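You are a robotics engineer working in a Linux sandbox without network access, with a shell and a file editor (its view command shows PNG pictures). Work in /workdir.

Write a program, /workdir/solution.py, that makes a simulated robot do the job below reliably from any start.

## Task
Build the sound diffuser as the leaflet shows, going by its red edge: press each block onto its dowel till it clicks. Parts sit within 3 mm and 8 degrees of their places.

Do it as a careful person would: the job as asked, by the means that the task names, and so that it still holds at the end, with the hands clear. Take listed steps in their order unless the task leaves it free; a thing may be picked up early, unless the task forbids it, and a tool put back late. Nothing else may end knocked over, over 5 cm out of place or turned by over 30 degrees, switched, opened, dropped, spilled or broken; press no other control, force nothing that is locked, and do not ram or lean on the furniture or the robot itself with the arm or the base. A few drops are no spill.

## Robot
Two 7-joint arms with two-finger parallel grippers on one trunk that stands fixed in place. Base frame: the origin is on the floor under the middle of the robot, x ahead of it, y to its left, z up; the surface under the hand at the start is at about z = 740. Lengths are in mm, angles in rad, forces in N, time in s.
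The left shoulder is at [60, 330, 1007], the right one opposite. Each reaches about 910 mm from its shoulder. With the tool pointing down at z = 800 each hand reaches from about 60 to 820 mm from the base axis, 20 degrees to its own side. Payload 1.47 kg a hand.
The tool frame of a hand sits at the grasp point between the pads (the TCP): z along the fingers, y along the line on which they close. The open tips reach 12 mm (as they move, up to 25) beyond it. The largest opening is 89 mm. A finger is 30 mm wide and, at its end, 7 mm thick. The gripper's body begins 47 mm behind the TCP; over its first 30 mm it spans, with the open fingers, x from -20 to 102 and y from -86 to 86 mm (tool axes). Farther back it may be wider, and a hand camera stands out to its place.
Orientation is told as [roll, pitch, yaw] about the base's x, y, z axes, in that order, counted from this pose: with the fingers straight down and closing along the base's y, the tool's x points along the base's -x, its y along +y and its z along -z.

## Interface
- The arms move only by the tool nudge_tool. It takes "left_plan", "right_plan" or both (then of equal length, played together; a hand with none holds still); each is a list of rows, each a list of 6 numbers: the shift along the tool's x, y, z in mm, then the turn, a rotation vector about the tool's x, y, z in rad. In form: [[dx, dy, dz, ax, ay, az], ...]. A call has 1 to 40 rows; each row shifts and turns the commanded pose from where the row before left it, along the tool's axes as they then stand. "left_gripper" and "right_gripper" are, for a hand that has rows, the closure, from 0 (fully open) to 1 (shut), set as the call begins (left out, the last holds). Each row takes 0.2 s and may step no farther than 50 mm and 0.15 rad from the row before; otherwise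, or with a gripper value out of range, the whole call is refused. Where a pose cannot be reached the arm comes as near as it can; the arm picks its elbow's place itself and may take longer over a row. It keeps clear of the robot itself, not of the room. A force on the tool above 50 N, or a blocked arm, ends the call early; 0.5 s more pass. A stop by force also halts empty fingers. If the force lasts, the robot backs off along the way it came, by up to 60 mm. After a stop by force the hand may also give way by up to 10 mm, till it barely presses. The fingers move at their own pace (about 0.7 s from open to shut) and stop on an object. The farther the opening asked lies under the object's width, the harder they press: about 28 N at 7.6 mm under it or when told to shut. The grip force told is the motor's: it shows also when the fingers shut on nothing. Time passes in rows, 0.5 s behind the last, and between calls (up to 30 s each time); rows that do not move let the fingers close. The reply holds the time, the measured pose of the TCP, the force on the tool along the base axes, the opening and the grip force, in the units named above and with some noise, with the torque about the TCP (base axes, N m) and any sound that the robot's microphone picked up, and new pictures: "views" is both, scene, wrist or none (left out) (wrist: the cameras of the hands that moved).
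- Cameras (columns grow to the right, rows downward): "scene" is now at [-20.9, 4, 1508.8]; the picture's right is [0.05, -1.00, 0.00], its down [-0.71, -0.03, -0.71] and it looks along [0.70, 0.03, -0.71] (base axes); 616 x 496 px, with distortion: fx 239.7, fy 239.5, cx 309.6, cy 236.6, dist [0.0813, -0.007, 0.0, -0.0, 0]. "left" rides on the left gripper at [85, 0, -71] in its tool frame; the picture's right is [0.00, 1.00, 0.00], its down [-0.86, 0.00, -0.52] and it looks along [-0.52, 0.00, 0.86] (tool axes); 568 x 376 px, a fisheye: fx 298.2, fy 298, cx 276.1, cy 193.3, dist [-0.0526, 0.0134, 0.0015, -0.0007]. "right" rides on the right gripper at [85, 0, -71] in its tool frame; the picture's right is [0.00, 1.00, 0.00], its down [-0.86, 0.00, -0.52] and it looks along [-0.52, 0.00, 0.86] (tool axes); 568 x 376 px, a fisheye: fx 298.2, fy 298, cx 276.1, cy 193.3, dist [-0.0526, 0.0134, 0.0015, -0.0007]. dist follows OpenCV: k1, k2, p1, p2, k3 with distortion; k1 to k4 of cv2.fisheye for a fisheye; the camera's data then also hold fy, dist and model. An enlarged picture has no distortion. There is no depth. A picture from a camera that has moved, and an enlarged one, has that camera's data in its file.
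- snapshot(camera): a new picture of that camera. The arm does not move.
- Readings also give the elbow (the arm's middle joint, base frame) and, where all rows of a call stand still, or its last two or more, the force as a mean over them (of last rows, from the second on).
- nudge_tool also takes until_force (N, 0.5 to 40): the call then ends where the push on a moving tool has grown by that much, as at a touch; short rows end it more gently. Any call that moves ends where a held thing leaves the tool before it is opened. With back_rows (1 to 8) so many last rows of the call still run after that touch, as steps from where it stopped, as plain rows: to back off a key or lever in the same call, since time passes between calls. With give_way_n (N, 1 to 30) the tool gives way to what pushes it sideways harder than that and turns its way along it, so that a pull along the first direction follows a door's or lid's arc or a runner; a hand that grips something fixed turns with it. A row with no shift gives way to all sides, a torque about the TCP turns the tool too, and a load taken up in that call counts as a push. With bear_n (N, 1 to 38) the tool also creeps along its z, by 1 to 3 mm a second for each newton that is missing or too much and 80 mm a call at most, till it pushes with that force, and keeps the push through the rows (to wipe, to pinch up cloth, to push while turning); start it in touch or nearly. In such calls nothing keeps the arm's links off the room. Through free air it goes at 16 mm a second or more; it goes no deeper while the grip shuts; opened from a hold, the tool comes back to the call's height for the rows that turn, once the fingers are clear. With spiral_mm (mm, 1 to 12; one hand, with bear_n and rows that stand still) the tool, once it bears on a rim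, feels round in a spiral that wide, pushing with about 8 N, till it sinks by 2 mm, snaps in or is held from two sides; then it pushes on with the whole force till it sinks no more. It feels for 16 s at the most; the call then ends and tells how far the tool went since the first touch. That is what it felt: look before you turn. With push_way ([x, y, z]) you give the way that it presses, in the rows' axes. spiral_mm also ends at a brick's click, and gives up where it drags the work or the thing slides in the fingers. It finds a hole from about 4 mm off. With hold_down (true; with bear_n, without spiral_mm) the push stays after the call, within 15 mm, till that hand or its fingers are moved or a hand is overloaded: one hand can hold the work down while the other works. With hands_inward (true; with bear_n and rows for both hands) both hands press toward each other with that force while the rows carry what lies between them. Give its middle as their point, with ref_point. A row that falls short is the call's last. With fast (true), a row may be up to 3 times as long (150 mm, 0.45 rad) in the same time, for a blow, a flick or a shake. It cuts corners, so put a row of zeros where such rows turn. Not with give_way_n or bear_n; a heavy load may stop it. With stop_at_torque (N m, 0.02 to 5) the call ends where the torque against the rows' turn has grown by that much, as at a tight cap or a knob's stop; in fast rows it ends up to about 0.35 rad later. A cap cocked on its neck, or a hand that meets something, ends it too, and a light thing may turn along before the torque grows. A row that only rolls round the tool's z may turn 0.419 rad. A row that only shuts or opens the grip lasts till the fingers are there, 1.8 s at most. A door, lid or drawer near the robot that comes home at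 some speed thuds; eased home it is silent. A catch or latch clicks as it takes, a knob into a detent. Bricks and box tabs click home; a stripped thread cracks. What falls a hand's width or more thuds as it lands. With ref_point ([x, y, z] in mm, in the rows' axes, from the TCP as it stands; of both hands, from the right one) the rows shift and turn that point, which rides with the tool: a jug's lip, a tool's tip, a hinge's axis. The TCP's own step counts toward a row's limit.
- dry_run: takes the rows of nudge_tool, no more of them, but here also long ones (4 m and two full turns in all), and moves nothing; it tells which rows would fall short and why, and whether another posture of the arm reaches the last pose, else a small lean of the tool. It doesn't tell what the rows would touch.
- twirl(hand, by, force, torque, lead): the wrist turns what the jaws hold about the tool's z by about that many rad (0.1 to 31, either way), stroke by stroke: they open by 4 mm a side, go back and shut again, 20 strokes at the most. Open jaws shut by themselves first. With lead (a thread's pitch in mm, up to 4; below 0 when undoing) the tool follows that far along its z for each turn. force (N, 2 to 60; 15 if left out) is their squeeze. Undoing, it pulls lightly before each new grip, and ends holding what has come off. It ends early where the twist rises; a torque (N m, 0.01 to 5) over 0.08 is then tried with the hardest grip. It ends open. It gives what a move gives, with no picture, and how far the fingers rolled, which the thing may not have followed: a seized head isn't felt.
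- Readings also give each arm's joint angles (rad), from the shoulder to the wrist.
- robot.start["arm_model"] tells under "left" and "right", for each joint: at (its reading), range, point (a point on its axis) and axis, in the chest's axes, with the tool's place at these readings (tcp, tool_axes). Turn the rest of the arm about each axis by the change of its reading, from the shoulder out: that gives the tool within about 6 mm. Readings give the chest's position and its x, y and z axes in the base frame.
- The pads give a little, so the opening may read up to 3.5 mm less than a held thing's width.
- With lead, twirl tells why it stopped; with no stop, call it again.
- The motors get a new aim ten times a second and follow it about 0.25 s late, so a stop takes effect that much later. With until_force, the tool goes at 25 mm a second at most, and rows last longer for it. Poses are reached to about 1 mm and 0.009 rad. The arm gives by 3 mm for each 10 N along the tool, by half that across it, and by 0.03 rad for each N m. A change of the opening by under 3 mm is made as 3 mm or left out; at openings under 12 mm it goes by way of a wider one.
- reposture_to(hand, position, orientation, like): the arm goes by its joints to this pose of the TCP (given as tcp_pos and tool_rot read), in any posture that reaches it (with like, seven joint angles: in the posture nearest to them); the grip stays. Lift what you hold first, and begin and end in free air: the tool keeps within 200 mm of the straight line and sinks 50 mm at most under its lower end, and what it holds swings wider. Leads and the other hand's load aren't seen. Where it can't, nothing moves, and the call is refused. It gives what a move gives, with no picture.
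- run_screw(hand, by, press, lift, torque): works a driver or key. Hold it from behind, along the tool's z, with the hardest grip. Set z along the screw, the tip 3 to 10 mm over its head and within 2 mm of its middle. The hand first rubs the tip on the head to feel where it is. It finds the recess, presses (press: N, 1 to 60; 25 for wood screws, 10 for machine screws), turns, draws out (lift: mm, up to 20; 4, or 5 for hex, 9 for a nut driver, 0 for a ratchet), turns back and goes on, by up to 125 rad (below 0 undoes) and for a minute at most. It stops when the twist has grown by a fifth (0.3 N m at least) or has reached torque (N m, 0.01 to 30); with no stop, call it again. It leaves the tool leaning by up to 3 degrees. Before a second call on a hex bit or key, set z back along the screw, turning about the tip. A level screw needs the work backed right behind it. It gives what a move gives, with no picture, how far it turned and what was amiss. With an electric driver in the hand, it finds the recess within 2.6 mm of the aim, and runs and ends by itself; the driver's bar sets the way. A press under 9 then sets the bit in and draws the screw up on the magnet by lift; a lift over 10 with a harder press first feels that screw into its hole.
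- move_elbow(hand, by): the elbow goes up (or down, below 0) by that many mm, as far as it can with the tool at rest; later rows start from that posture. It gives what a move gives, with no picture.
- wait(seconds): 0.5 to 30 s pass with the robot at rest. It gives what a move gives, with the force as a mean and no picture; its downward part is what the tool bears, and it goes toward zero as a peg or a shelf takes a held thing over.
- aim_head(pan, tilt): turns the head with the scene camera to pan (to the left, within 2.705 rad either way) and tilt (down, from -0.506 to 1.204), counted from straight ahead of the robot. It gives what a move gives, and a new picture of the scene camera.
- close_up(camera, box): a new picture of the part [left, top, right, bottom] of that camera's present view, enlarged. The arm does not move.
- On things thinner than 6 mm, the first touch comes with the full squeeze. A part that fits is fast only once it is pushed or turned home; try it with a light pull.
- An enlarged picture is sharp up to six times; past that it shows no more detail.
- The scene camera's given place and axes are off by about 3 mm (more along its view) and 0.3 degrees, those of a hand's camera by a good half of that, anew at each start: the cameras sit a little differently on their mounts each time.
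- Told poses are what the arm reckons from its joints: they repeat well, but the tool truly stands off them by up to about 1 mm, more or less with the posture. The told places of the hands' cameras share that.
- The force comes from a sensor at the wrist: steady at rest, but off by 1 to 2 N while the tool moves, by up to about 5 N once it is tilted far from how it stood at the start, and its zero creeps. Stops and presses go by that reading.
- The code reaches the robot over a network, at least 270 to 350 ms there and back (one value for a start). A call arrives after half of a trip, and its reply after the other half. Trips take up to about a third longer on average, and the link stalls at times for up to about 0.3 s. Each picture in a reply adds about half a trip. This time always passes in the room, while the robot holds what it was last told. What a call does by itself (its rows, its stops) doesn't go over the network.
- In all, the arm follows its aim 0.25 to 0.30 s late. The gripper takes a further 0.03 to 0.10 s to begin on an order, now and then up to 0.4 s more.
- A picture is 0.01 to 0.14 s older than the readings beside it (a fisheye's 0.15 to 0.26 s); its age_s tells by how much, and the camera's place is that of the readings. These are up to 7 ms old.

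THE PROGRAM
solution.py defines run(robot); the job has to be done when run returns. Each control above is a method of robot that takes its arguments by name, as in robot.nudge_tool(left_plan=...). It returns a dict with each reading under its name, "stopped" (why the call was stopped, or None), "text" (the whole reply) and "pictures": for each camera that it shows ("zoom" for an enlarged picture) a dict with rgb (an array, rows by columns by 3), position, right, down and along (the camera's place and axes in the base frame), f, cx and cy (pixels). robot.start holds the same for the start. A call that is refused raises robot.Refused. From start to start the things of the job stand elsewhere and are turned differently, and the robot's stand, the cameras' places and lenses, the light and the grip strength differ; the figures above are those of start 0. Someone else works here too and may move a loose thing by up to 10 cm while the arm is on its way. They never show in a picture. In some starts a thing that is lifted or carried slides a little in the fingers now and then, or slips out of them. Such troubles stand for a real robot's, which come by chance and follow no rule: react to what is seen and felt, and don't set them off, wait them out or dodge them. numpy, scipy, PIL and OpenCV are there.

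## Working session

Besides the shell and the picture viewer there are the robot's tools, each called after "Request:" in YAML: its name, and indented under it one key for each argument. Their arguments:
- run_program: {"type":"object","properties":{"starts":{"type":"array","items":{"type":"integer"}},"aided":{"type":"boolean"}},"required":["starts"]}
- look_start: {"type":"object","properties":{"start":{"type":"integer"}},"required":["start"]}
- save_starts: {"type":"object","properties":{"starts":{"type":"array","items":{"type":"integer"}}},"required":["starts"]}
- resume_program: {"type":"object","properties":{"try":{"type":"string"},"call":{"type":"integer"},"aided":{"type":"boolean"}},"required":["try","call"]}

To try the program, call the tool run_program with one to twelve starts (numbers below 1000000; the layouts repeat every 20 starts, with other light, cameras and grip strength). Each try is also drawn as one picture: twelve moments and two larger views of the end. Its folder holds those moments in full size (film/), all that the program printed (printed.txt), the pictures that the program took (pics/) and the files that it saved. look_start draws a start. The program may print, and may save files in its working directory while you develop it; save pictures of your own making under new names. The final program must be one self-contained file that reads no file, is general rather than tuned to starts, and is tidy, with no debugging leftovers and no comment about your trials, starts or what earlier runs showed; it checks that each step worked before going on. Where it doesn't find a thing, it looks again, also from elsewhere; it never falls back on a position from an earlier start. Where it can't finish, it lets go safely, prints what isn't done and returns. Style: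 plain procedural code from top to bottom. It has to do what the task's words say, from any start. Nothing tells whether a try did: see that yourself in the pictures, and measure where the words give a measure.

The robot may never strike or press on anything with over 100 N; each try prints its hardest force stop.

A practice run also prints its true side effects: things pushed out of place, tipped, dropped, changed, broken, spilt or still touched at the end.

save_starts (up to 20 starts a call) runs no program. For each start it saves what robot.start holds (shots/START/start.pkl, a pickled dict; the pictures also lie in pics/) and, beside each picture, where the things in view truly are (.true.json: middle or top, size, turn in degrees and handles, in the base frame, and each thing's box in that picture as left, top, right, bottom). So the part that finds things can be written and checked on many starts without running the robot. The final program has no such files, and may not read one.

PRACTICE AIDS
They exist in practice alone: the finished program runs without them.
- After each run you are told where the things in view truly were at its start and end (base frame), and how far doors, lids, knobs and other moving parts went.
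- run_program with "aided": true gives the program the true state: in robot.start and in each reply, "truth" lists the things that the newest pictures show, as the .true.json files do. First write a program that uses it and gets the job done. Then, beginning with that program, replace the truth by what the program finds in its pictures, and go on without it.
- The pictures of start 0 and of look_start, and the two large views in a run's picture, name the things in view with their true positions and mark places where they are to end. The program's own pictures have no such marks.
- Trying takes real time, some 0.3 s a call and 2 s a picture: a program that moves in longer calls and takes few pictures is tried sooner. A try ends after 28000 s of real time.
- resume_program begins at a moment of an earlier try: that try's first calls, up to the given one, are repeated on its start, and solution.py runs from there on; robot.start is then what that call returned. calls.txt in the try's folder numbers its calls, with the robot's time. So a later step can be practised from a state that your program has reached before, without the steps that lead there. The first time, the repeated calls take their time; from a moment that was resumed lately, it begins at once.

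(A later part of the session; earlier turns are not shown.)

```bash
cd /workdir; cat solution.py | head -420
```

```text
"""Builds the sound diffuser: reads the leaflet, stands the blocks hole down, presses each onto its dowel.

Lengths are in mm, angles in rad. A pose is a place p and a rotation matrix R. A box is (p, R, half sizes).
A block's own z runs from its hole to its top; the panel's own y runs away from its red edge.
"""
import itertools
import re

import cv2
import numpy as np
from scipy import ndimage
from scipy.spatial.transform import Rotation

# Colours; the first four are also the kinds of block, in the order of the leaflet's steps.
CREAM, ORANGE, TEAL, BLACK, WOOD, MAT, RED, UNSEEN = range(8)
NAMES = ["short", "low", "high", "tall"]
LENGTHS = [30.0, 55.0, 80.0, 105.0]
COUNTS = [3, 4, 4, 4]
WIDTH, PITCH, DOWEL = 38.0, 39.0, 9.0
TABLE, BOARD, PANEL_TOP = 740.0, 752.0, 770.0
EYE, UP = np.eye(3), np.array([0.0, 0.0, 1.0])
DOWN = np.diag([-1.0, 1.0, -1.0])
QUARTERS = Rotation.from_rotvec(np.outer(np.arange(4) * np.pi / 2, UP)).as_matrix()
CAMERA = np.array([85.0, 0.0, -71.0])
SIDES = {"left": 1, "right": -1}
# The panel's plate and red stripe as (middle, half sizes, colour), from the middle of its top face.
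PANEL_PARTS = [(np.array([0, 0, -9.0]), np.array([107, 77.5, 9.0]), WOOD),
               (np.array([0, -67.25, 0.0]), np.array([100.55, 7.55, 0.01]), RED)]
MIDDLE_ROW = 8.5
BOARD_HALF = np.array([150.0, 370.0, 6.0])

now = {}       # the newest readings
arms = {}      # for each hand: its joints' axes, the pose last commanded and the block it holds
casts = {}     # for each camera: how warm it shows the mat
world = {}     # the board, the panel and the leaflet's place
sounds = []    # every snap and pop heard
misses = []    # the tool poses at which the fingers failed to take a block
blocks = []    # every block found: kind, p, R, whether its hole's end is known, and its cell once seated


class Trouble(Exception):
    """A step did not go as expected; the work goes on after a fresh look at the table."""


# ---------------------------------------------------------------- geometry

def turn(axis, angle=1.0):
    return Rotation.from_rotvec(np.multiply.outer(angle, np.asarray(axis, float))).as_matrix()


def turn_vector(R):
    return Rotation.from_matrix(R).as_rotvec()


def unit(v):
    return v / (np.linalg.norm(v, axis=-1, keepdims=True) + 1e-12)


def tilt_of(R):
    """The angle between a tool's z and straight down."""
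    return np.arccos(np.clip(-R[..., 2, 2], -1, 1))


def half_of(kind):
    return np.array([WIDTH, WIDTH, LENGTHS[kind]]) / 2


def box_of(block):
    return block["p"], block["R"], half_of(block["kind"])


def upright(block):
    return block["R"][2, 2] > 0.7


def placed(boxes, p, R):
    return [(p + R @ c, R @ Q, half) for c, Q, half in boxes]


def gaps(these, those):
    """The widest gap along any separating axis between each of these boxes and each of those."""
    a, A, ha = (np.array(x)[:, None] for x in zip(*these))
    b, B, hb = (np.array(x)[None] for x in zip(*those))
    A, B = np.broadcast_arrays(A.swapaxes(-1, -2), B.swapaxes(-1, -2))
    crossed = np.cross(A[:, :, :, None], B[:, :, None]).reshape(*A.shape[:2], 9, 3)
    axes = unit(np.concatenate([A, B, crossed + 1e-6 * A[:, :, :1]], axis=2))
    reach = sum((np.abs(axes @ M.swapaxes(-1, -2)) * h[:, :, None]).sum(-1) for M, h in ((A, ha), (B, hb)))
    return (np.abs((axes * (a - b)[:, :, None]).sum(-1)) - reach).max(-1)


def screened(eye, points, boxes):
    """Which of the points are hidden from the eye by one of the boxes."""
    hidden = np.zeros(len(points), bool)
    for p, R, half in boxes:
        start, way = (eye - p) @ R, (points - eye) @ R + 1e-9
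        a, b = (-half - start) / way, (half - start) / way
        enter, leave = np.minimum(a, b).max(1), np.maximum(a, b).min(1)
        hidden |= (enter < leave) & (enter > 0) & (enter < 0.995)
    return hidden


def tip_of(opening):
    """How far the finger tips reach beyond the TCP."""
    return np.sqrt(55 ** 2 - (opening / 2 - 9) ** 2) - 30


def hand_boxes(opening):
    """The hand in its tool frame: tips, pads, links and knuckles in pairs, then body, plug, wrist and camera."""
    y, z = opening / 2, tip_of(opening)
    pairs = [(15, y, y + 7, z - 9, z), (16, y, y + 14, z - 38, z - 8), (17, y - 2, y + 20, z - 54, z - 36),
             (12, y, 57 + 0.7 * y, -85, z - 52)]
    spans = [(-x, x, s * y0, s * y1, z0, z1) for x, y0, y1, z0, z1 in pairs for s in (1, -1)]
    spans += [(-22, 22, -51, 51, -80, -46), (-38, 38, -51, 51, -230, -70), (-59, -30, -28, 28, -122, -78),
              (-70, 70, -70, 70, -310, -205), (37, 95, -14, 14, -132, -88), (71, 111, -23, 23, -101, -60)]
    return [(s.mean(1), EYE, np.ptp(s, axis=1) / 2) for s in np.array(spans, float).reshape(-1, 3, 2)]


# ---------------------------------------------------------------- pictures

def project(pic, points):
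    d = np.asarray(points, float) - pic["position"]
    x, y, z = d @ pic["right"], d @ pic["down"], d @ pic["along"]
    k = pic.get("dist")
    if k is not None and pic["model"] == "fisheye":
        r = np.hypot(x, y) + 1e-9
        t = np.minimum(np.arctan2(r, z), 1.7)
        scale = t * np.polyval([k[3], k[2], k[1], k[0], 1], t * t) / r
    else:
        z = np.maximum(z, 1.0)
        scale = 1 / z if k is None else np.polyval([k[4], k[1], k[0], 1], np.minimum((x * x + y * y) / z ** 2, 4)) / z
    return np.stack([pic["cx"] + pic["f"] * x * scale, pic["cy"] + pic.get("fy", pic["f"]) * y * scale], -1)


def sample(image, spots):
    """The image at these pixel places (an array of rows by columns by 2), smoothly between pixels."""
    return cv2.remap(image, spots.astype(np.float32), None, cv2.INTER_LINEAR, borderMode=cv2.BORDER_REPLICATE)


def colours_at(pic, spots):
    u, v = np.moveaxis(np.rint(spots).astype(int), -1, 0)
    h, w = pic["colours"].shape
    inside = (u >= 0) & (u < w) & (v >= 0) & (v < h)
    return np.where(inside, pic["colours"][np.clip(v, 0, h - 1), np.clip(u, 0, w - 1)], UNSEEN)


def edge_points(half, step=4.0):
    """Points along a box's twelve edges, each with its edge's direction and the normals of its two faces."""
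    rows = []
    for k, a, b in itertools.product(range(3), (1, -1), (1, -1)):
        along, one, two = EYE[k], a * EYE[k - 1], b * EYE[k - 2]
        count = int(2 * half[k] / step)
        rows += [(half * (one + two + t * along), along, one, two) for t in (np.arange(count) * 2 + 1) / max(count, 1) - 1]
    return np.array(rows).swapaxes(0, 1)


def silhouette(pic, box):
    p, R, half = box
    corners = np.array(list(itertools.product((-1, 0, 1), repeat=3))) * half
    mask = np.zeros(pic["rgb"].shape[:2], np.uint8)
    spots = np.clip(project(pic, p + corners @ R.T), -3000, 3000)
    cv2.fillConvexPoly(mask, cv2.convexHull(np.rint(spots * 4).astype(np.int32)), 1, shift=2)
    return mask > 0


def shades(rgb):
    """Warmth, greenness and brightness of each pixel, all logarithmic."""
    r, g, b = np.moveaxis(np.log(rgb + 3), -1, 0)
    return r - b, g - (r + b) / 2, (r + g + b) / 3


def classify(pic, camera):
    """Adds each pixel's colour to the picture. The wood and the mat in a camera's first picture tell its cast."""
    pic["smooth"] = cv2.GaussianBlur(pic["rgb"].astype(np.float32), (0, 0), 0.8)
    warm, green, bright = shades(cv2.GaussianBlur(pic["smooth"], (0, 0), 0.8))
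    v, u = np.indices(warm.shape)
    unseen = (np.hypot(u - pic["cx"], v - pic["cy"]) > 0.95 * pic["f"]) & (pic.get("model") == "fisheye")
    plain = ~unseen & (np.abs(green - 0.02) < 0.09) & (bright > 3.7)
    if camera not in casts:
        tried, some = np.arange(-0.8, 0.4, 0.01), warm[plain][::5]
        support = [np.mean(np.abs(some - c) < 0.025) * np.mean(np.abs(some - c - 0.71) < 0.1) for c in tried]
        casts[camera] = tried[np.argmax(support)]
    warm = warm - casts[camera]
    wood, mat = plain & (np.abs(warm - 0.71) < 0.1), plain & (np.abs(warm) < 0.06)
    bright = bright - np.median(np.r_[bright[wood], bright[mat] + 0.5, 5.0])
    green = green - np.median(np.r_[green[wood] - 0.04, green[mat], 0.0])
    pale = np.median(np.r_[warm[wood], 0.73]) - 0.14 - 0.25 * np.maximum(bright, 0)
    rules = [(unseen, UNSEEN),
             ((green > 0.14) & (warm < -0.05) | (green > 0.27), TEAL),
             ((warm > 0.14) & (warm < 1.05) & (bright < -1.2) | (warm < 1.1) & (bright < -1.7), BLACK),
             ((green < -0.22) & (warm > 0.6), RED),
             ((warm > 0.75) & (warm - 3 * green > 0.93 - 0.1 * bright), ORANGE),
             (warm < 0.14, MAT),
             ((warm < 0.41) & (bright < -0.4), BLACK),
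             (warm < pale, CREAM)]
    pic["colours"] = np.select(*map(list, zip(*rules)), WOOD).astype(np.uint8)
    return pic


def edge_marks(pic, parts, p, R, others, span):
    """Finds the model's visible edges in the picture within span mm: model points, normals, offsets, weights."""
    marks = []
    others = list(others) + [(p + R @ middle, R, half - 0.3) for middle, half, _ in parts if half[2] > 1 and len(parts) > 2]
    for middle, half, colour in parts:
        points, along, one, two = edge_points(half)
        points = points + middle
        P = p + points @ R.T
        sight = unit(pic["position"] - P)
        face_one, face_two = ((n @ R.T * sight).sum(1) for n in (one, two))
        spots = project(pic, P)
        inner = np.minimum(face_one, face_two) > 0
        keep = np.where(inner, np.minimum(face_one, face_two) > 0.12, np.maximum(face_one, face_two) > 0)
        keep &= (colours_at(pic, spots) != UNSEEN) & ~screened(pic["position"], P, others)
        if not keep.any():
            continue
        outward = np.where((face_one < face_two)[:, None], one, two)
        points, P, spots, inner, along, outward = (x[keep] for x in (points, P, spots, inner, along, outward))
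        tangent = unit(project(pic, P + along @ R.T) - spots)
        normal = tangent[:, ::-1] * [1, -1]
        normal *= np.where((normal * (project(pic, P + outward @ R.T) - spots)).sum(1) < 0, -1, 1)[:, None]
        scale = pic["f"] / np.linalg.norm(P - pic["position"], axis=1).mean()
        reach = max(2.5, span * scale)
        steps = np.arange(-int(reach) - 4, int(reach) + 5)
        lines = spots[:, None] + steps[None, :, None] * normal[:, None]
        profile = np.mean([sample(pic["smooth"], lines + t * scale * tangent[:, None]) for t in (-1.5, -0.7, 0, 0.7, 1.5)], 0)
        slope = np.linalg.norm(np.gradient(profile, axis=1), axis=2)
        seen = colours_at(pic, lines)
        inside, outside = np.roll(seen == colour, 3, 1), np.roll(seen == colour, -3, 1)
        likely = (0.15 + inside) * np.where(inner[:, None], 0.15 + outside, 1.15 - 0.6 * outside)
        peak = (slope >= np.roll(slope, 1, 1)) & (slope >= np.roll(slope, -1, 1)) & (np.abs(steps) <= reach)
        peak &= (np.roll(seen, 2, 1) != UNSEEN) & (np.roll(seen, -2, 1) != UNSEEN)
        merit = peak * likely * np.sqrt(slope) * np.exp(-0.7 * (steps / reach) ** 2)
        rows, best = np.arange(len(P)), np.clip(merit.argmax(1), 1, len(steps) - 2)
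        before, top, after = (slope[rows, best + k] for k in (-1, 0, 1))
        offset = steps[best] + np.clip(0.5 * (before - after) / np.minimum(before - 2 * top + after, -1e-6), -0.5, 0.5)
        weight = (merit[rows, best] > 0) * np.minimum(likely[rows, best], 1) * np.clip((top - 1) / 6, 0, 1)
        marks.append(np.c_[points, normal, (spots * normal).sum(1) + offset, weight, np.full(len(P), scale), ~inner])
    return np.vstack(marks) if marks else np.zeros((0, 9))


def fit(pics, parts, p, R, others, doubt, spans=(7, 4, 2, 1.2), axes=EYE):
    """Moves a model onto its edges in the pictures. doubt is how far its pose may be off along and about the axes.

    Returns the pose and the share of its outline that then lies on edges."""
    def pose_at(x):
        return p + axes @ x[:3], turn(axes @ x[3:]) @ R

    def errors(x):
        q, Q = pose_at(x)
        return np.concatenate([(project(pic, q + m[:, :3] @ Q.T) * m[:, 3:5]).sum(1) - m[:, 5]
                               for pic, m in zip(pics, marks)])

    x, doubt, nudge = np.zeros(6), np.array(doubt, float) + 1e-6, np.diag([0.1] * 3 + [0.002] * 3)
    for span in spans:
        marks = [edge_marks(pic, parts, *pose_at(x), others, span) for pic in pics]
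        weight, scale, outer = np.vstack(marks)[:, 6:].T
        if outer.sum() < 12:
            return p, R, 0.0
        miss, step = errors(x), np.zeros(6)
        J = np.array([(errors(x + d) - miss) / d.sum() for d in nudge]).T
        for width in (0.6, 0.4, 0.25, 0.25):
            noise = np.maximum(width * span * scale, 0.6)
            w = weight / (1 + ((miss + J @ step) / noise) ** 2) ** 2 / np.maximum(scale, 1) ** 2
            step = -np.linalg.solve(J.T * w @ J + np.diag(doubt ** -2), J.T @ (w * miss) + x / doubt ** 2)
        x = x + step
    on_edge = (np.abs(errors(x)) < np.maximum(1.2 * scale, 1.3)) & (weight > 0.1)
    return *pose_at(x), on_edge[outer > 0].mean()


def block_parts(kind):
    return [(np.zeros(3), half_of(kind), kind)]


# ---------------------------------------------------------------- finding things

def ground(xs, ys, z):
    x, y = np.meshgrid(xs, ys, indexing="ij")
    return np.stack([x, y, np.full(x.shape, float(z))], -1)


def patches(mask, bridge=1):
    """The patches of a mask as arrays of (column, row), the largest first; gaps narrower than bridge don't part them."""
    numbers = cv2.connectedComponents(cv2.dilate(mask.astype(np.uint8), np.ones((bridge, bridge), np.uint8)))[1] * mask
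    sizes = np.bincount(numbers.ravel())[1:]
    return [np.argwhere(numbers == n + 1)[:, ::-1] for n in np.argsort(-sizes)[:8]]


def long_box(spots):
    """The middle, direction, length and width of the smallest rectangle round these spots."""
    middle, size, angle = cv2.minAreaRect(spots.astype(np.float32))
    return np.array(middle), np.radians(angle + 90 * (size[0] < size[1])), max(size), min(size)


def seen_on_level(pics, colour, z):
    """A map of the level z in steps of 2 mm: where most pictures show this colour, and each step's place."""
    places = ground(np.arange(250, 950, 2.0), np.arange(-650, 650, 2.0), z)
    seen = np.array([colours_at(pic, project(pic, places)) for pic in pics])
    mask = (seen == colour).sum(0) * 2 >= np.maximum((seen != UNSEEN).sum(0), 1)
    return cv2.medianBlur(mask.astype(np.uint8), 3), places


def find_board(pics):
    """The box of the work board, by its mat."""
    mask, places = seen_on_level(pics, MAT, BOARD)
    share = cv2.blur(mask.astype(np.float32), (int(BOARD_HALF[1]) - 9, int(BOARD_HALF[0]) - 9))
    if share.max() < 0.3:
        return None
    return places[share > share.max() - 0.002].mean(0) - BOARD_HALF[2] * UP, EYE, BOARD_HALF


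def colour_share(pics, colour, p, R, half):
    """The share of a level rectangle's outline that shows this colour, as far as the pictures see it."""
    points = p + edge_points(half)[0] * [1, 1, 0] @ R.T
    seen = np.concatenate([colours_at(pic, project(pic, points)) for pic in pics])
    return np.sum(seen == colour) / max(np.sum(seen != UNSEEN), 1)


def mat_round(pics, p, R):
    """How much more of the mat shows round a panel at this pose than within it."""
    return colour_share(pics, MAT, p, R, 1.25 * PANEL_PARTS[0][1]) - colour_share(pics, MAT, p, R, 0.8 * PANEL_PARTS[0][1])


def find_panel(pics, parts=PANEL_PARTS, near=()):
    """The panel's pose by its edges, tried on both sides of its red stripe and about the poses in near; or None.

    The table is of the same wood as the panel, so only a pose with the mat round it counts."""
    stripe, stripe_half, _ = PANEL_PARTS[1]
    starts = [(p + aside * R[:, 1], R) for p, R in filter(None, near) for aside in (0, -10, 10)]
    for some in [pics] + [[pic] for pic in pics]:
        mask, places = seen_on_level(some, RED, PANEL_TOP)
        for patch in patches(mask > 0, 30):
            middle, angle, length, width = long_box(places[patch[:, 1], patch[:, 0], :2])
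            if 150 < length < 230 and width < 35:
                starts += [(np.r_[middle, PANEL_TOP] - R @ stripe, R) for R in turn(UP, [angle, angle + np.pi])]
    best, highest = None, 0.0
    for start in [start for start in starts if mat_round(pics, *start) > 0.18]:
        p, R, share = fit(pics, parts, *start, [], [10, 10, 0, 0, 0, 0.1], (12, 7, 4, 2))
        merit = share + mat_round(pics, p, R) + colour_share(pics, RED, p + R @ stripe, R, 0.6 * stripe_half)
        if share > 0.3 and merit > highest:
            best, highest = (p, R), merit
    return best


def fixtures():
    """The boxes of the table, the board and the panel."""
    p, R = world["panel"]
    return [(np.array([650, 0, TABLE - 50]), EYE, np.array([600, 900, 50])), world["board"],
            (p + R @ PANEL_PARTS[0][0], R, PANEL_PARTS[0][1])]


def inside_board(p):
    """How far a place lies within the board's edge."""
    middle, _, half = world["board"]
    return (half - np.abs(p - middle))[..., :2].min(-1)


def resting(kind, place, floor, yaw, lying):
    """The pose of a block that stands or lies at this place; lying, its own z points along the yaw."""
    R = turn(UP, yaw) @ (turn(EYE[1], np.pi / 2) if lying else EYE)
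    return np.r_[place, floor + (WIDTH if lying else LENGTHS[kind]) / 2], R


def search_area(step, behind):
    """Steps along x and y over the table up to the board's far edge, or behind it."""
    middle, _, half = world["board"]
    span = middle[0] + half[0] + np.array([-40, 145]) if behind else (250, middle[0] + half[0] + 25)
    return np.arange(*span, step), middle[1] + np.arange(-half[1] - 120, half[1] + 120, step)


def guesses(pics, kinds, behind):
    """Rough poses of blocks that stand or lie flat, from where all the pictures agree on a block's colour."""
    step, levels = 3.0, np.arange(BOARD + 4, BOARD + 105, 10.0)
    xs, ys = search_area(step, behind)
    seen = np.array([[colours_at(pic, project(pic, ground(xs, ys, z))) for z in levels] for pic in pics], np.uint8)
    views, against = np.maximum((seen != UNSEEN).sum(0), 2), ((seen >= WOOD) & (seen != UNSEEN)).sum(0)
    u, v = np.meshgrid(*[np.arange(-20, 21) * step] * 2, indexing="ij")
    found = []
    for kind, lying in itertools.product(kinds, (False, True)):
        length, height = (LENGTHS[kind], WIDTH) if lying else (WIDTH, LENGTHS[kind])
        shaded = 1.3 * (seen == WOOD).sum(0) if kind == CREAM else 0
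        votes = ((seen == kind).sum(0) - 1.5 * against + shaded) / views
        votes = votes[levels < BOARD + height - 2].mean(0).astype(np.float32)
        yaws, scores = np.arange(0, np.pi if lying else np.pi / 2, np.pi / 18), []
        for yaw in yaws:
            outside = np.maximum(np.abs(u * np.cos(yaw) + v * np.sin(yaw)) - length / 2,
                                 np.abs(v * np.cos(yaw) - u * np.sin(yaw)) - WIDTH / 2)
            body, ring = np.clip(0.5 - outside / step, 0, 1), np.abs(outside - 7) < 4
            spill = cv2.filter2D(np.maximum(votes, 0), -1, ring / ring.sum())
            scores.append(cv2.filter2D(votes, -1, body / body.sum()) - 0.3 * spill)
        best, turned = np.max(scores, 0), np.argmax(scores, 0)
        for _ in range(COUNTS[kind] + 4):
            i, j = np.unravel_index(best.argmax(), best.shape)
            if best[i, j] < 0.05:
                break
            within = inside_board(np.array([xs[i], ys[j], 0]))
            for floor in [BOARD] * int(within > -20) + [TABLE] * int(within < 0):
                found.append((kind, *resting(kind, [xs[i], ys[j]], floor, yaws[turned[i, j]], lying)))
            cv2.circle(best, (int(j), int(i)), int(26 / step), -1.0, -1)
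    return found


def lit_part(box, kind):
    """The part of a block that surely shows its colour: of a cream one only the top, as its shaded sides look like wood."""
    p, R, half = box
    top = EYE[np.abs(R[2]).argmax()] * (kind == CREAM)
    return p + R @ (top * np.sign(R[2]) * half), R, half * (1 - top)


def strays(pics, kind, solids, behind):
    """Rough poses in any turn and at any height, for a block that has fallen onto other things."""
    step = 5.0
    places = np.stack([ground(*search_area(step, behind), z) for z in np.arange(TABLE + 3, TABLE + 200, step)], 2)
    seen = np.array([colours_at(pic, project(pic, places)) for pic in pics], np.uint8)
    ceiling = TABLE + 330 - np.linalg.norm(places - world["panel"][0], axis=-1).clip(0, 240)
    likely = ((seen == kind).sum(0) > 1) & (places[..., 2] < ceiling)
    free = np.array([~screened(pic["position"], places[likely], solids) for pic in pics]) & (seen[:, likely] != UNSEEN)
    votes = np.full(likely.shape, -1.0)
    votes[likely] = (free * np.where(seen[:, likely] == kind, 1, -1)).sum(0) / np.maximum(free.sum(0), 3)
    dense, turns = ndimage.uniform_filter(np.maximum(votes, 0), 5), Rotation.random(400, random_state=0).as_matrix()
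    lattice, found = np.array(list(itertools.product(np.linspace(-0.85, 0.85, 4), repeat=3))), []
    for _ in range(3):
```

```bash
cd /workdir; sed -n 420,800p solution.py
```

```text
    for _ in range(3):
        if dense.max() < 0.15:
            break
        away = np.linalg.norm(places - places.reshape(-1, 3)[dense.argmax()], axis=-1)
        middles, poses = np.argwhere(away < 20 + LENGTHS[kind] / 5), []
        for R in turns:
            p, _, half = lit_part((np.zeros(3), R, half_of(kind)), kind)
            spots = middles[:, None] + (p + (lattice * half) @ R.T) / step
            scores = ndimage.map_coordinates(votes, np.moveaxis(spots, -1, 0), order=0, cval=-1).mean(-1)
            poses.append((scores.max(), places[tuple(middles[scores.argmax()])], R))
        found += [pose[1:] for pose in sorted(poses, key=lambda pose: -pose[0])[:12] if pose[0] > 0.2]
        dense[away < 45] = 0
    return found


def footprint(pics, block):
    """The pixels that a block would fill in the pictures: their numbers, their colours and their areas at the block."""
    found, first = [], 0
    for pic in pics:
        lit = silhouette(pic, lit_part(box_of(block), block["kind"]))
        numbers = np.flatnonzero(silhouette(pic, box_of(block)) & ((pic["colours"] != WOOD) | lit))
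        area = (np.linalg.norm(pic["position"] - block["p"]) / pic["f"]) ** 2
        found.append((first + numbers, pic["colours"].ravel()[numbers], np.full(len(numbers), area)))
        first += pic["colours"].size
    return [np.concatenate(part) for part in zip(*found)]


def cover(pixels, kind, taken=None):
    """The shares of a footprint that show the kind's colour and that show the ground, where not yet taken, and its area."""
    numbers, colours, areas = pixels
    counts = np.bincount(colours if taken is None else np.where(taken[numbers], UNSEEN + 1, colours), areas, UNSEEN + 2)
    whole = counts.sum() - counts[UNSEEN] + 500
    return counts[kind] / whole, counts[WOOD:UNSEEN].sum() / whole, whole


def short_of(found):
    return [kind for kind in range(4) if sum(b["kind"] == kind for b in found) < COUNTS[kind]]


def fitted(pics, kind, p, R, others, flat, spans=(8, 5, 3)):
    """A loose block that is moved from this pose onto its edges; a flat one keeps its height and does not tilt."""
    doubt = [8, 8, 0, 0, 0, 0.2] if flat else [8, 8, 8, 0.3, 0.3, 0.3]
    p, R, share = fit(pics, block_parts(kind), p, R, [box_of(b) for b in others], doubt, spans)
    if R[2, 2] < -0.1:
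        R = R @ turn(EYE[0], np.pi)
    block = dict(kind=kind, p=p, R=R, flat=flat, share=share, known=False, cell=None)
    return dict(block, pixels=footprint(pics, block))


def pick(known, tried, taken):
    """Adds to the known blocks, one by one, the tried one that explains most of the pixels not yet taken.

    Returns the merit of all that it added, and the blocks."""
    found, taken, total = list(known), taken.copy(), 0.0
    while True:
        tried, merits = [b for b in tried if b["kind"] in short_of(found)], [0.0]
        for block in tried:
            own, bare, whole = cover(block["pixels"], block["kind"], taken)
            unusual = 0.06 * (block["kind"] == CREAM and not upright(block)) + 0.12 * (not block["flat"])
            fair = own > 0.3 and bare < 0.25 and block["share"] > (0.2 if block["flat"] else 0.5)
            merits.append((own - 2 * bare - unusual) * whole * (0.5 + block["share"]) * fair)
        if max(merits) <= 0:
            return total, found
        block = tried[int(np.argmax(merits)) - 1]
        found.append(block)
        taken[block["pixels"][0]], total = True, total + max(merits)
        tried = apart_from([block], tried)


def apart_from(these, tried):
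    """Those of the tried blocks that don't run into one of these."""
    if not (these and tried):
        return tried
    return [b for b, gap in zip(tried, gaps([*map(box_of, tried)], [*map(box_of, these)]).min(1)) if gap > -6]


def choose(pics, known, tried):
    """The known blocks, and after them those of the tried ones that best explain the rest of the pictures.

    One box may pass for two blocks that touch, so the choice is tried again without each doubtful one."""
    taken, tried = np.zeros(sum(pic["colours"].size for pic in pics), bool), apart_from(known, tried)
    for block in known:
        numbers, colours, _ = footprint(pics, block)
        taken[numbers[(colours == block["kind"]) | (not block["cell"])]] = True
    merit, found = pick(known, tried, taken)
    for doubtful in [b for b in found[len(known):] if b["share"] < 0.7 or not b["flat"]]:
        alike = 5 if doubtful["flat"] else 50
        rest = [b for b in tried if b["flat"] != doubtful["flat"] or np.linalg.norm(b["p"] - doubtful["p"]) > alike]
        other = pick(known, rest, taken)
        if other[0] > merit:
            (merit, found), tried = other, rest
    for block in found[len(known):]:
        others = [b for b in found if b is not block]
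        block.update(fitted(pics, block["kind"], block["p"], block["R"], others, block["flat"], (4, 2.5, 2)))
    return found


def count_blocks(pics, known, behind=False):
    """The known blocks and all further ones that the pictures show.

    Once the work has begun, a poor fit may be a fallen block, so other turns are tried for it.
    Behind the board lie other things, which a block may rest on; there only a good fit counts."""
    tried = [fitted(pics, kind, p, R, known, True) for kind, p, R in guesses(pics, short_of(known), behind)]
    sure = known + [b for b in choose(pics, known, tried)[len(known):] if b["share"] > (0.7 if blocks else 0.4)]
    solids = [box_of(b) for b in sure] + fixtures()
    for kind in short_of(sure):
        tried += [fitted(pics, kind, p, R, sure, False, (10, 7, 5, 3)) for p, R in strays(pics, kind, solids, behind)]
    highest, poorest = (25, 0.6) if behind else (DOWEL + 3, 0.0)
    return choose(pics, sure, [b for b in tried if -6 < gaps([box_of(b)], solids).min() < highest and b["share"] >= poorest])


def read_figure(pic):
    """The kinds of block in the leaflet's figure from above, by rows from the red edge and columns from the left."""
    row, column, dv, du = np.meshgrid(range(3), range(5), *[np.linspace(-0.33, 0.33, 5)] * 2, indexing="ij")
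    high, best = row + dv + 1.0, (0.85, None)
    slants = list(itertools.product(np.arange(0.6, 1.2, 0.03), np.arange(-0.4, 0.41, 0.04), (0, 0.015, 0.03)))
    for patch in patches(pic["colours"] == RED, 3):
        middle, angle, length, width = long_box(patch)
        if length < 40 or length < 7 * width:
            continue
        for way, (squash, skew, taper) in itertools.product((1, -1), slants):
            along = way * np.array([np.cos(angle), np.sin(angle)]) * length * PITCH / 201
            across = (column + du - 2) * (1 + taper * high) + skew * high
            spots = middle + np.multiply.outer(across, along) + np.multiply.outer(squash * high, along[::-1] * [1, -1])
            seen = colours_at(pic, spots).reshape(15, 25)
            light = shades(sample(pic["smooth"], spots.reshape(15, 25, 2)))[2]
            grey = (seen != ORANGE) & (seen != TEAL) & (seen != RED)
            if grey.any():
                seen = np.where(grey, np.where(light > np.percentile(light[grey], [15, 85]).mean(), CREAM, BLACK), seen)
            votes = (seen[:, :, None] == np.arange(4)).mean(1)
            if votes.max(1).mean() > best[0] and np.bincount(votes.argmax(1), minlength=4).tolist() == COUNTS:
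                best = (votes.max(1).mean(), votes.argmax(1).reshape(3, 5))
    return best[1]


def find_leaflet(pic):
    """The leaflet's white sheet behind the board: its frame in the picture and a box round it, or None."""
    middle, _, half = world["board"]
    behind = (middle + [half[0] + 200, 0, 110], EYE, np.array([170, 600, 120]))
    warm, _, bright = shades(pic["smooth"])
    white = (pic["colours"] == CREAM) & silhouette(pic, behind) & (warm - casts["scene"] < 0.42) & (bright > 4.6)
    found = patches(cv2.medianBlur(white.astype(np.uint8), 3) > 0, 5)
    if not found or np.ptp(found[0], axis=0).min() < 0.12 * pic["f"]:
        return None
    places = ground(np.arange(750, 1200, 4.0), np.arange(-600, 700, 4.0), TABLE).reshape(-1, 3)
    spots = project(pic, places)
    corners = [found[0][np.argmax(found[0] @ [side, 1.0])] for side in (-0.6, 0.6)]
    left, right = (places[np.argmin(np.linalg.norm(spots - corner, axis=1))] for corner in corners)
    R = turn(UP, np.arctan2(right[0] - left[0], left[1] - right[1])) @ turn(EYE[1], 0.12)
    box = ((left + right) / 2 + R @ [45, 0, 120], R, np.array([50, np.linalg.norm(left - right) / 2 + 15, 125]))
    return np.r_[found[0].min(0), found[0].max(0)], box


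def hole_mark(pic, block, end, others):
    """How strongly the middle of an end face shows a lone spot, dark or glinting; None where the picture can't tell.

    A shadow doesn't count: in some direction a stroke of 10 mm fits into it."""
    p, R, half = box_of(block)
    middle = p + end * half[2] * R[:, 2]
    u, v = np.meshgrid(*[np.arange(-14, 14.1, 0.5)] * 2)
    points = middle + u[..., None] * R[:, 0] + v[..., None] * R[:, 1]
    spots, radius = project(pic, points), np.hypot(u, v)
    free = (colours_at(pic, spots) != UNSEEN) & ~screened(pic["position"], points.reshape(-1, 3), others).reshape(u.shape)
    if unit(pic["position"] - middle) @ R[:, 2] * end < 0.4 or not free[radius < 7].all():
        return None
    face = cv2.GaussianBlur(sample(pic["rgb"], spots).astype(np.float32), (0, 0), 1)
    light = cv2.GaussianBlur(np.log(face.sum(-1) + 18), (0, 0), 1)
    strokes = [(np.abs(u * np.sin(a) - v * np.cos(a)) < 0.3) & (radius < 5.1) for a in np.arange(8) * np.pi / 8]
    filled = [cv2.morphologyEx(light, cv2.MORPH_CLOSE, stroke.astype(np.uint8)) for stroke in strokes]
    erased = [cv2.morphologyEx(light, cv2.MORPH_OPEN, stroke.astype(np.uint8)) for stroke in strokes]
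    mark = cv2.GaussianBlur(np.min(filled, 0) - np.max(erased, 0), (0, 0), 3)
    return mark[radius < 4].max() - np.median(mark[radius > 7])


# ---------------------------------------------------------------- planning

def forward(hand, q):
    """The tool's poses at these rows of joint angles, and each joint's point and axis."""
    arm = arms[hand]
    R, shift, points, axes = np.tile(EYE, (len(q), 1, 1)), np.zeros((len(q), 3)), [], []
    for point, axis, angle in zip(arm["point"], arm["axis"], (q - arm["at"]).T):
        points.append(R @ point + shift)
        axes.append(R @ axis)
        R = R @ turn(axis, angle)
        shift = points[-1] - R @ point
    return R @ arm["tcp"] + shift, R @ arm["tool"], np.stack(points, 1), np.stack(axes, 1)


def inverse(hand, p, R, seed=None):
    """Joint angles, with the elbow up, for rows of tool poses, and how strained each posture is (inf: out of reach)."""
    arm, count = arms[hand], len(p)
    wrist = p - 247 * R[:, :, 2] - arm["point"][0]
    if seed is None:
        p, R, wrist = (np.concatenate([x, x]) for x in (p, R, wrist))
        q = np.tile([0, 0.3, 0, 1.5, 0, 1.2, 0], (2 * count, 1))
        q[:, 0], q[count:, 5] = -SIDES[hand] * np.arctan2(wrist[:, 1], wrist[:, 0]), -0.7
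        rest = forward(hand, q)[1].swapaxes(1, 2) @ R
        q[:, 6] = np.arctan2(rest[:, 1, 0] - rest[:, 0, 1], rest[:, 0, 0] + rest[:, 1, 1])
    else:
        q = np.tile(seed, (count, 1))
    for _ in range(22):
        place, tool, points, axes = forward(hand, q)
        miss = np.c_[(p - place) / 300, turn_vector(R @ tool.swapaxes(1, 2))]
        J = np.concatenate([np.cross(axes, place[:, None] - points) / 300, axes], 2)
        J[:, 2] = 0
        step = (J @ np.linalg.solve(J.swapaxes(1, 2) @ J + 5e-4 * np.eye(6), miss[..., None]))[..., 0]
        q = q + step * 0.45 / np.maximum(np.abs(step).max(1, keepdims=True), 0.45)
    if seed is None:
        q[:, [4, 6]] = (q[:, [4, 6]] + np.pi) % (2 * np.pi) - np.pi
    slack = np.minimum(q - arm["range"][:, 0], arm["range"][:, 1] - q).min(1)
    fine = (np.abs(miss).max(1) < 0.002) & (slack > 0.1) & (q[:, 3] > 0.62) & (np.abs(q[:, 5]) > 0.3)
    fine &= (np.hypot(wrist[:, 0], wrist[:, 1]) > 230) & (wrist[:, 0] > 130) & (q[:, 0] < 1.12)
    strain = 3 * np.maximum(0.95 - q[:, 3], 0) + 2 * np.maximum(0.4 - slack, 0)
    strain += 0.1 * np.abs(q[:, 4:]).sum(1) + 0.5 * (q[:, 5] < 0.5)
    strain = np.where(fine, strain, np.inf).reshape(-1, count)
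    return q.reshape(-1, count, 7)[strain.argmin(0), np.arange(count)], strain.min(0)


def reachable(hand, p, R, cost):
    """Those of the tool poses that the arm reaches, the cheapest first, as (cost, number, joint angles)."""
    wrist = p - 247 * R[:, :, 2] - arms[hand]["point"][0]
    along = (wrist * R[:, :, 2]).sum(1)
    near = np.hypot(along, np.sqrt(np.maximum((wrist ** 2).sum(1) - along ** 2, 0)) - 76) < 650
    numbers = np.flatnonzero(near & (R[:, 2, 2] < -0.15))
    if not len(numbers):
        return []
    q, strain = inverse(hand, p[numbers], R[numbers])
    total = cost[numbers] + strain
    return [(total[i], numbers[i], q[i]) for i in np.argsort(total) if total[i] < np.inf]


def dowel_foot(cell):
    """The place of the foot of a cell's dowel in the panel's own frame."""
    return np.array([(cell[1] - 2) * PITCH, MIDDLE_ROW + (cell[0] - 1) * PITCH, 0])


def cell_pose(cell):
    """The place of the foot of a cell's dowel, and the panel's turn."""
    p, R = world["panel"]
    return p + R @ dowel_foot(cell), R


def obstacles(but=None):
    """Boxes round all that stands in the room, and last of them the table, the board and the panel."""
    if not (world["board"] and world["panel"] and world["leaflet"]):
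        return [(np.array([650, 0, TABLE]), EYE, np.array([600, 900, 130]))]
    middle, _, half = world["board"]
    boxes = [box_of(b) for b in blocks if b is not but] + [world["leaflet"]]
    clutter = max([middle[0] + half[0] + 60] + [b["p"][0] + 45 for b in blocks])
    boxes.append((np.r_[clutter + 190, middle[1:]], EYE, np.array([190, 700, 60])))
    taken = [b["cell"] for b in blocks]
    for cell in itertools.product(range(3), range(5)):
        if cell not in taken:
            p, R = cell_pose(cell)
            boxes.append((p + UP * DOWEL / 2, R, np.array([3, 3, DOWEL / 2])))
    return boxes + fixtures()


def room(these, those):
    """The least gap between two sets of boxes, told up to 40 mm."""
    a, _, ha = map(np.array, zip(*these))
    b, B, hb = map(np.array, zip(*those))
    outside = np.maximum(np.abs((a[:, None, None] - b[None, :, None]) @ B)[:, :, 0] - hb, 0)
    near = np.linalg.norm(outside, axis=2) - np.linalg.norm(ha, axis=1)[:, None] < 40
    if not near.any():
        return 40.0
    return min(gaps(itertools.compress(these, near.any(1)), itertools.compress(those, near.any(0))).min(), 40.0)


def hand_room(p, R, opening, others):
    boxes = [(c, Q, half + 3 * (i > 5)) for i, (c, Q, half) in enumerate(hand_boxes(opening))]
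    return room(placed(boxes, p, R), others)


def station(hand, p, R, q, opening, box, others, least):
    """Checks a tool pose at which the hand takes or leaves the block in box, and its straight way there from above.

    Returns the room that the hand has, the place where that way begins and the joint angles there; or None."""
    space = hand_room(p, R, opening, others + [box])
    if space < least:
        return None
    way = unit(UP - R[:, 1] * R[2, 1])
    foot = box[0][2] - np.abs(box[1][2]) @ box[2]
    column = (box[0] + 200 * UP, EYE, np.abs(box[1]) @ box[2] + 220 * UP)
    tops = [c[2] + np.abs(Q[2]) @ half for (c, Q, half), gap in zip(others, gaps([column], others)[0]) if gap < 25]
    lift = max(60, (max(tops, default=0) + 14 - foot) / way[2])
    above, strain = inverse(hand, p + np.outer([lift / 2, lift], way), np.array([R, R]), q)
    if strain.max() == np.inf:
        return None
    space = min(space, *[hand_room(p + h * way, R, opening, others + [box]) for h in np.linspace(0, lift, 6)[1:]])
    return (space, p + lift * way, above[1]) if space >= least else None


def grasps(kind):
    """Tool poses in a block's own frame, each with its cost and by how much its fingers lean off the block's sides.

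    The fingers close across the block or, at some cost and if they open wide enough, from end to end."""
    end, found = LENGTHS[kind] / 2 - 10, []
    frames = [*QUARTERS, *turn(EYE[0], [-np.pi / 2, np.pi / 2])][:4 if kind == BLACK else 6]
    for frame, tilt, lean in itertools.product(frames, np.radians(range(-180, 180, 10)), np.radians([0, -12, 12])):
        R, endwise = frame @ DOWN @ turn(EYE[1], tilt) @ turn(EYE[0], lean), frame[2, 2] < 0.5
        if endwise:
            spots = [0]
        elif abs(np.cos(tilt)) > 0.7:
            spots = [end * np.sign(np.cos(tilt))]
        else:
            spots = np.linspace(4 - end, end - 4, 1 + 2 * min(kind, 2))
        for spot, depth in itertools.product(spots, (10, 5, 1) if lean == 0 else (4, -1)):
            cost = 0.12 * (10 - depth) + 25 * abs(lean) + 4 * endwise
            found.append((spot * UP + R[:, 2] * (depth - tip_of(LENGTHS[kind] if endwise else WIDTH)), R, cost, lean))
    return [np.array(x) for x in zip(*found)]


def span_of(kind, grip):
    """The width between the pads of a block that sits in the hand with the pose grip."""
    return LENGTHS[kind] if abs(grip[1][1, 2]) > 0.7 else WIDTH


def free_cells(kind):
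    taken = [b["cell"] for b in blocks]
    return [cell for cell in np.ndindex(3, 5) if world["figure"][cell] == kind and cell not in taken]


def goals(block, aim, aside=False):
    """Poses that a block may be taken to, with their costs and cells: aim is "dowel", "stand" or "lay".

    The dowels that are hardest to reach are the cheapest, so that they are done while there is room round them.
    Blocks are stood and laid on the table in front of the board: in the middle, or aside if they have to wait.
    A block is best laid with its hole toward the robot, and with room behind it for the hand that will stand it up."""
    kind, found = block["kind"], []
    if aim == "dowel":
        for cell in free_cells(kind):
            p, R = cell_pose(cell)
            far = min(np.linalg.norm(p - arm["point"][0]) for arm in arms.values())
            if room([(p + 115 * UP, R, np.array([14, 14, 100]))], obstacles(block)) > 0:
                found += [(p + UP * LENGTHS[kind] / 2, Q, max(720 - far, 0) / 60, cell) for Q in R @ QUARTERS]
        return found
    front = world["board"][0][0] - BOARD_HALF[0]
    others, leaning = obstacles(block)[:-3] + fixtures()[-1:], turn(EYE[1], 0.35) @ turn(UP, np.pi) @ DOWN
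    for x, y in itertools.product((front - 110, front - 170), (0, -110, 110, -220, 220, -330, 330)):
        spot = (np.array([x, y, TABLE + 50]), EYE, np.array([30, 30, 50]))
        if room([spot], others) < 40 or np.hypot(*(block["p"] - spot[0])[:2]) < 40 * (upright(block) or aim == "lay"):
            continue
        cost = (3 - abs(y) / 110 if aside else abs(y) / 200) + (front - x - 110) / 200
        if aim == "lay":
            cost += 3 * (hand_room(np.array([x + LENGTHS[kind] / 2 - 14, y, TABLE + 45]), leaning, 56, others) < 6)
        for yaw, side in itertools.product(np.arange(12) * np.pi / 6, range(4 if aim == "lay" else 1)):
            p, R = resting(kind, [x, y], TABLE, yaw, aim == "lay")
            askew = (aim == "lay") * (1 - (R[0, 2] if block["known"] else abs(R[0, 2])))
            found.append((p, R @ turn(UP, side * np.pi / 2), cost + 2 * askew, None))
    return found


def plan_place(hand, block, grip, targets):
    """The best of the goals for a block that sits in the hand with the pose grip, or None."""
    if not targets:
        return None
    P, Q, cost, cells = zip(*targets)
    R = np.array(Q) @ grip[1].T
    p = np.array(P) - R @ grip[0]
    cost = np.array(cost) + np.where(np.abs(R[:, 2, 1]) < 0.2, tilt_of(R) ** 2 * (6 if cells[0] else 1), np.inf)
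    others, (tries, least) = obstacles(block), (80, 1.0) if arms[hand]["grip"] else (10, 3.0)
    for total, i, q in reachable(hand, p, R, cost)[:tries]:
        box = (P[i], Q[i], half_of(block["kind"]) - [4, 4, 0])
        found = station(hand, p[i], R[i], q, span_of(block["kind"], grip) + 12, box, others, least)
        if found:
            return dict(cost=total, p=P[i], R=Q[i], cell=cells[i], above=found[1], tool=R[i], q=found[2])
    return None


def plan_move(block, aim, others, aside, least, skew=0.0):
    """The best way to take the block from among the others and bring it to one of the aim's goals, or None.

    With a skew the hand comes turned by that angle, wide open, and the block turns into line as the fingers shut."""
    targets, turned = goals(block, aim, aside), turn(UP, skew) @ block["R"]
    if not targets or skew and room([(block["p"], turned, half_of(block["kind"]) - 4)], others) < 0:
        return None
    gp, gR, cost, lean = grasps(block["kind"])
    p, R, square = block["p"] + gp @ turned.T, turned @ gR, gR @ turn(EYE[0], -lean)
    down = -square[:, 2, 2]
    fitting = {"dowel": (down > 0.8) & (lean == 0), "stand": down > 0.15, "lay": np.abs(down) < 0.8}[aim]
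```

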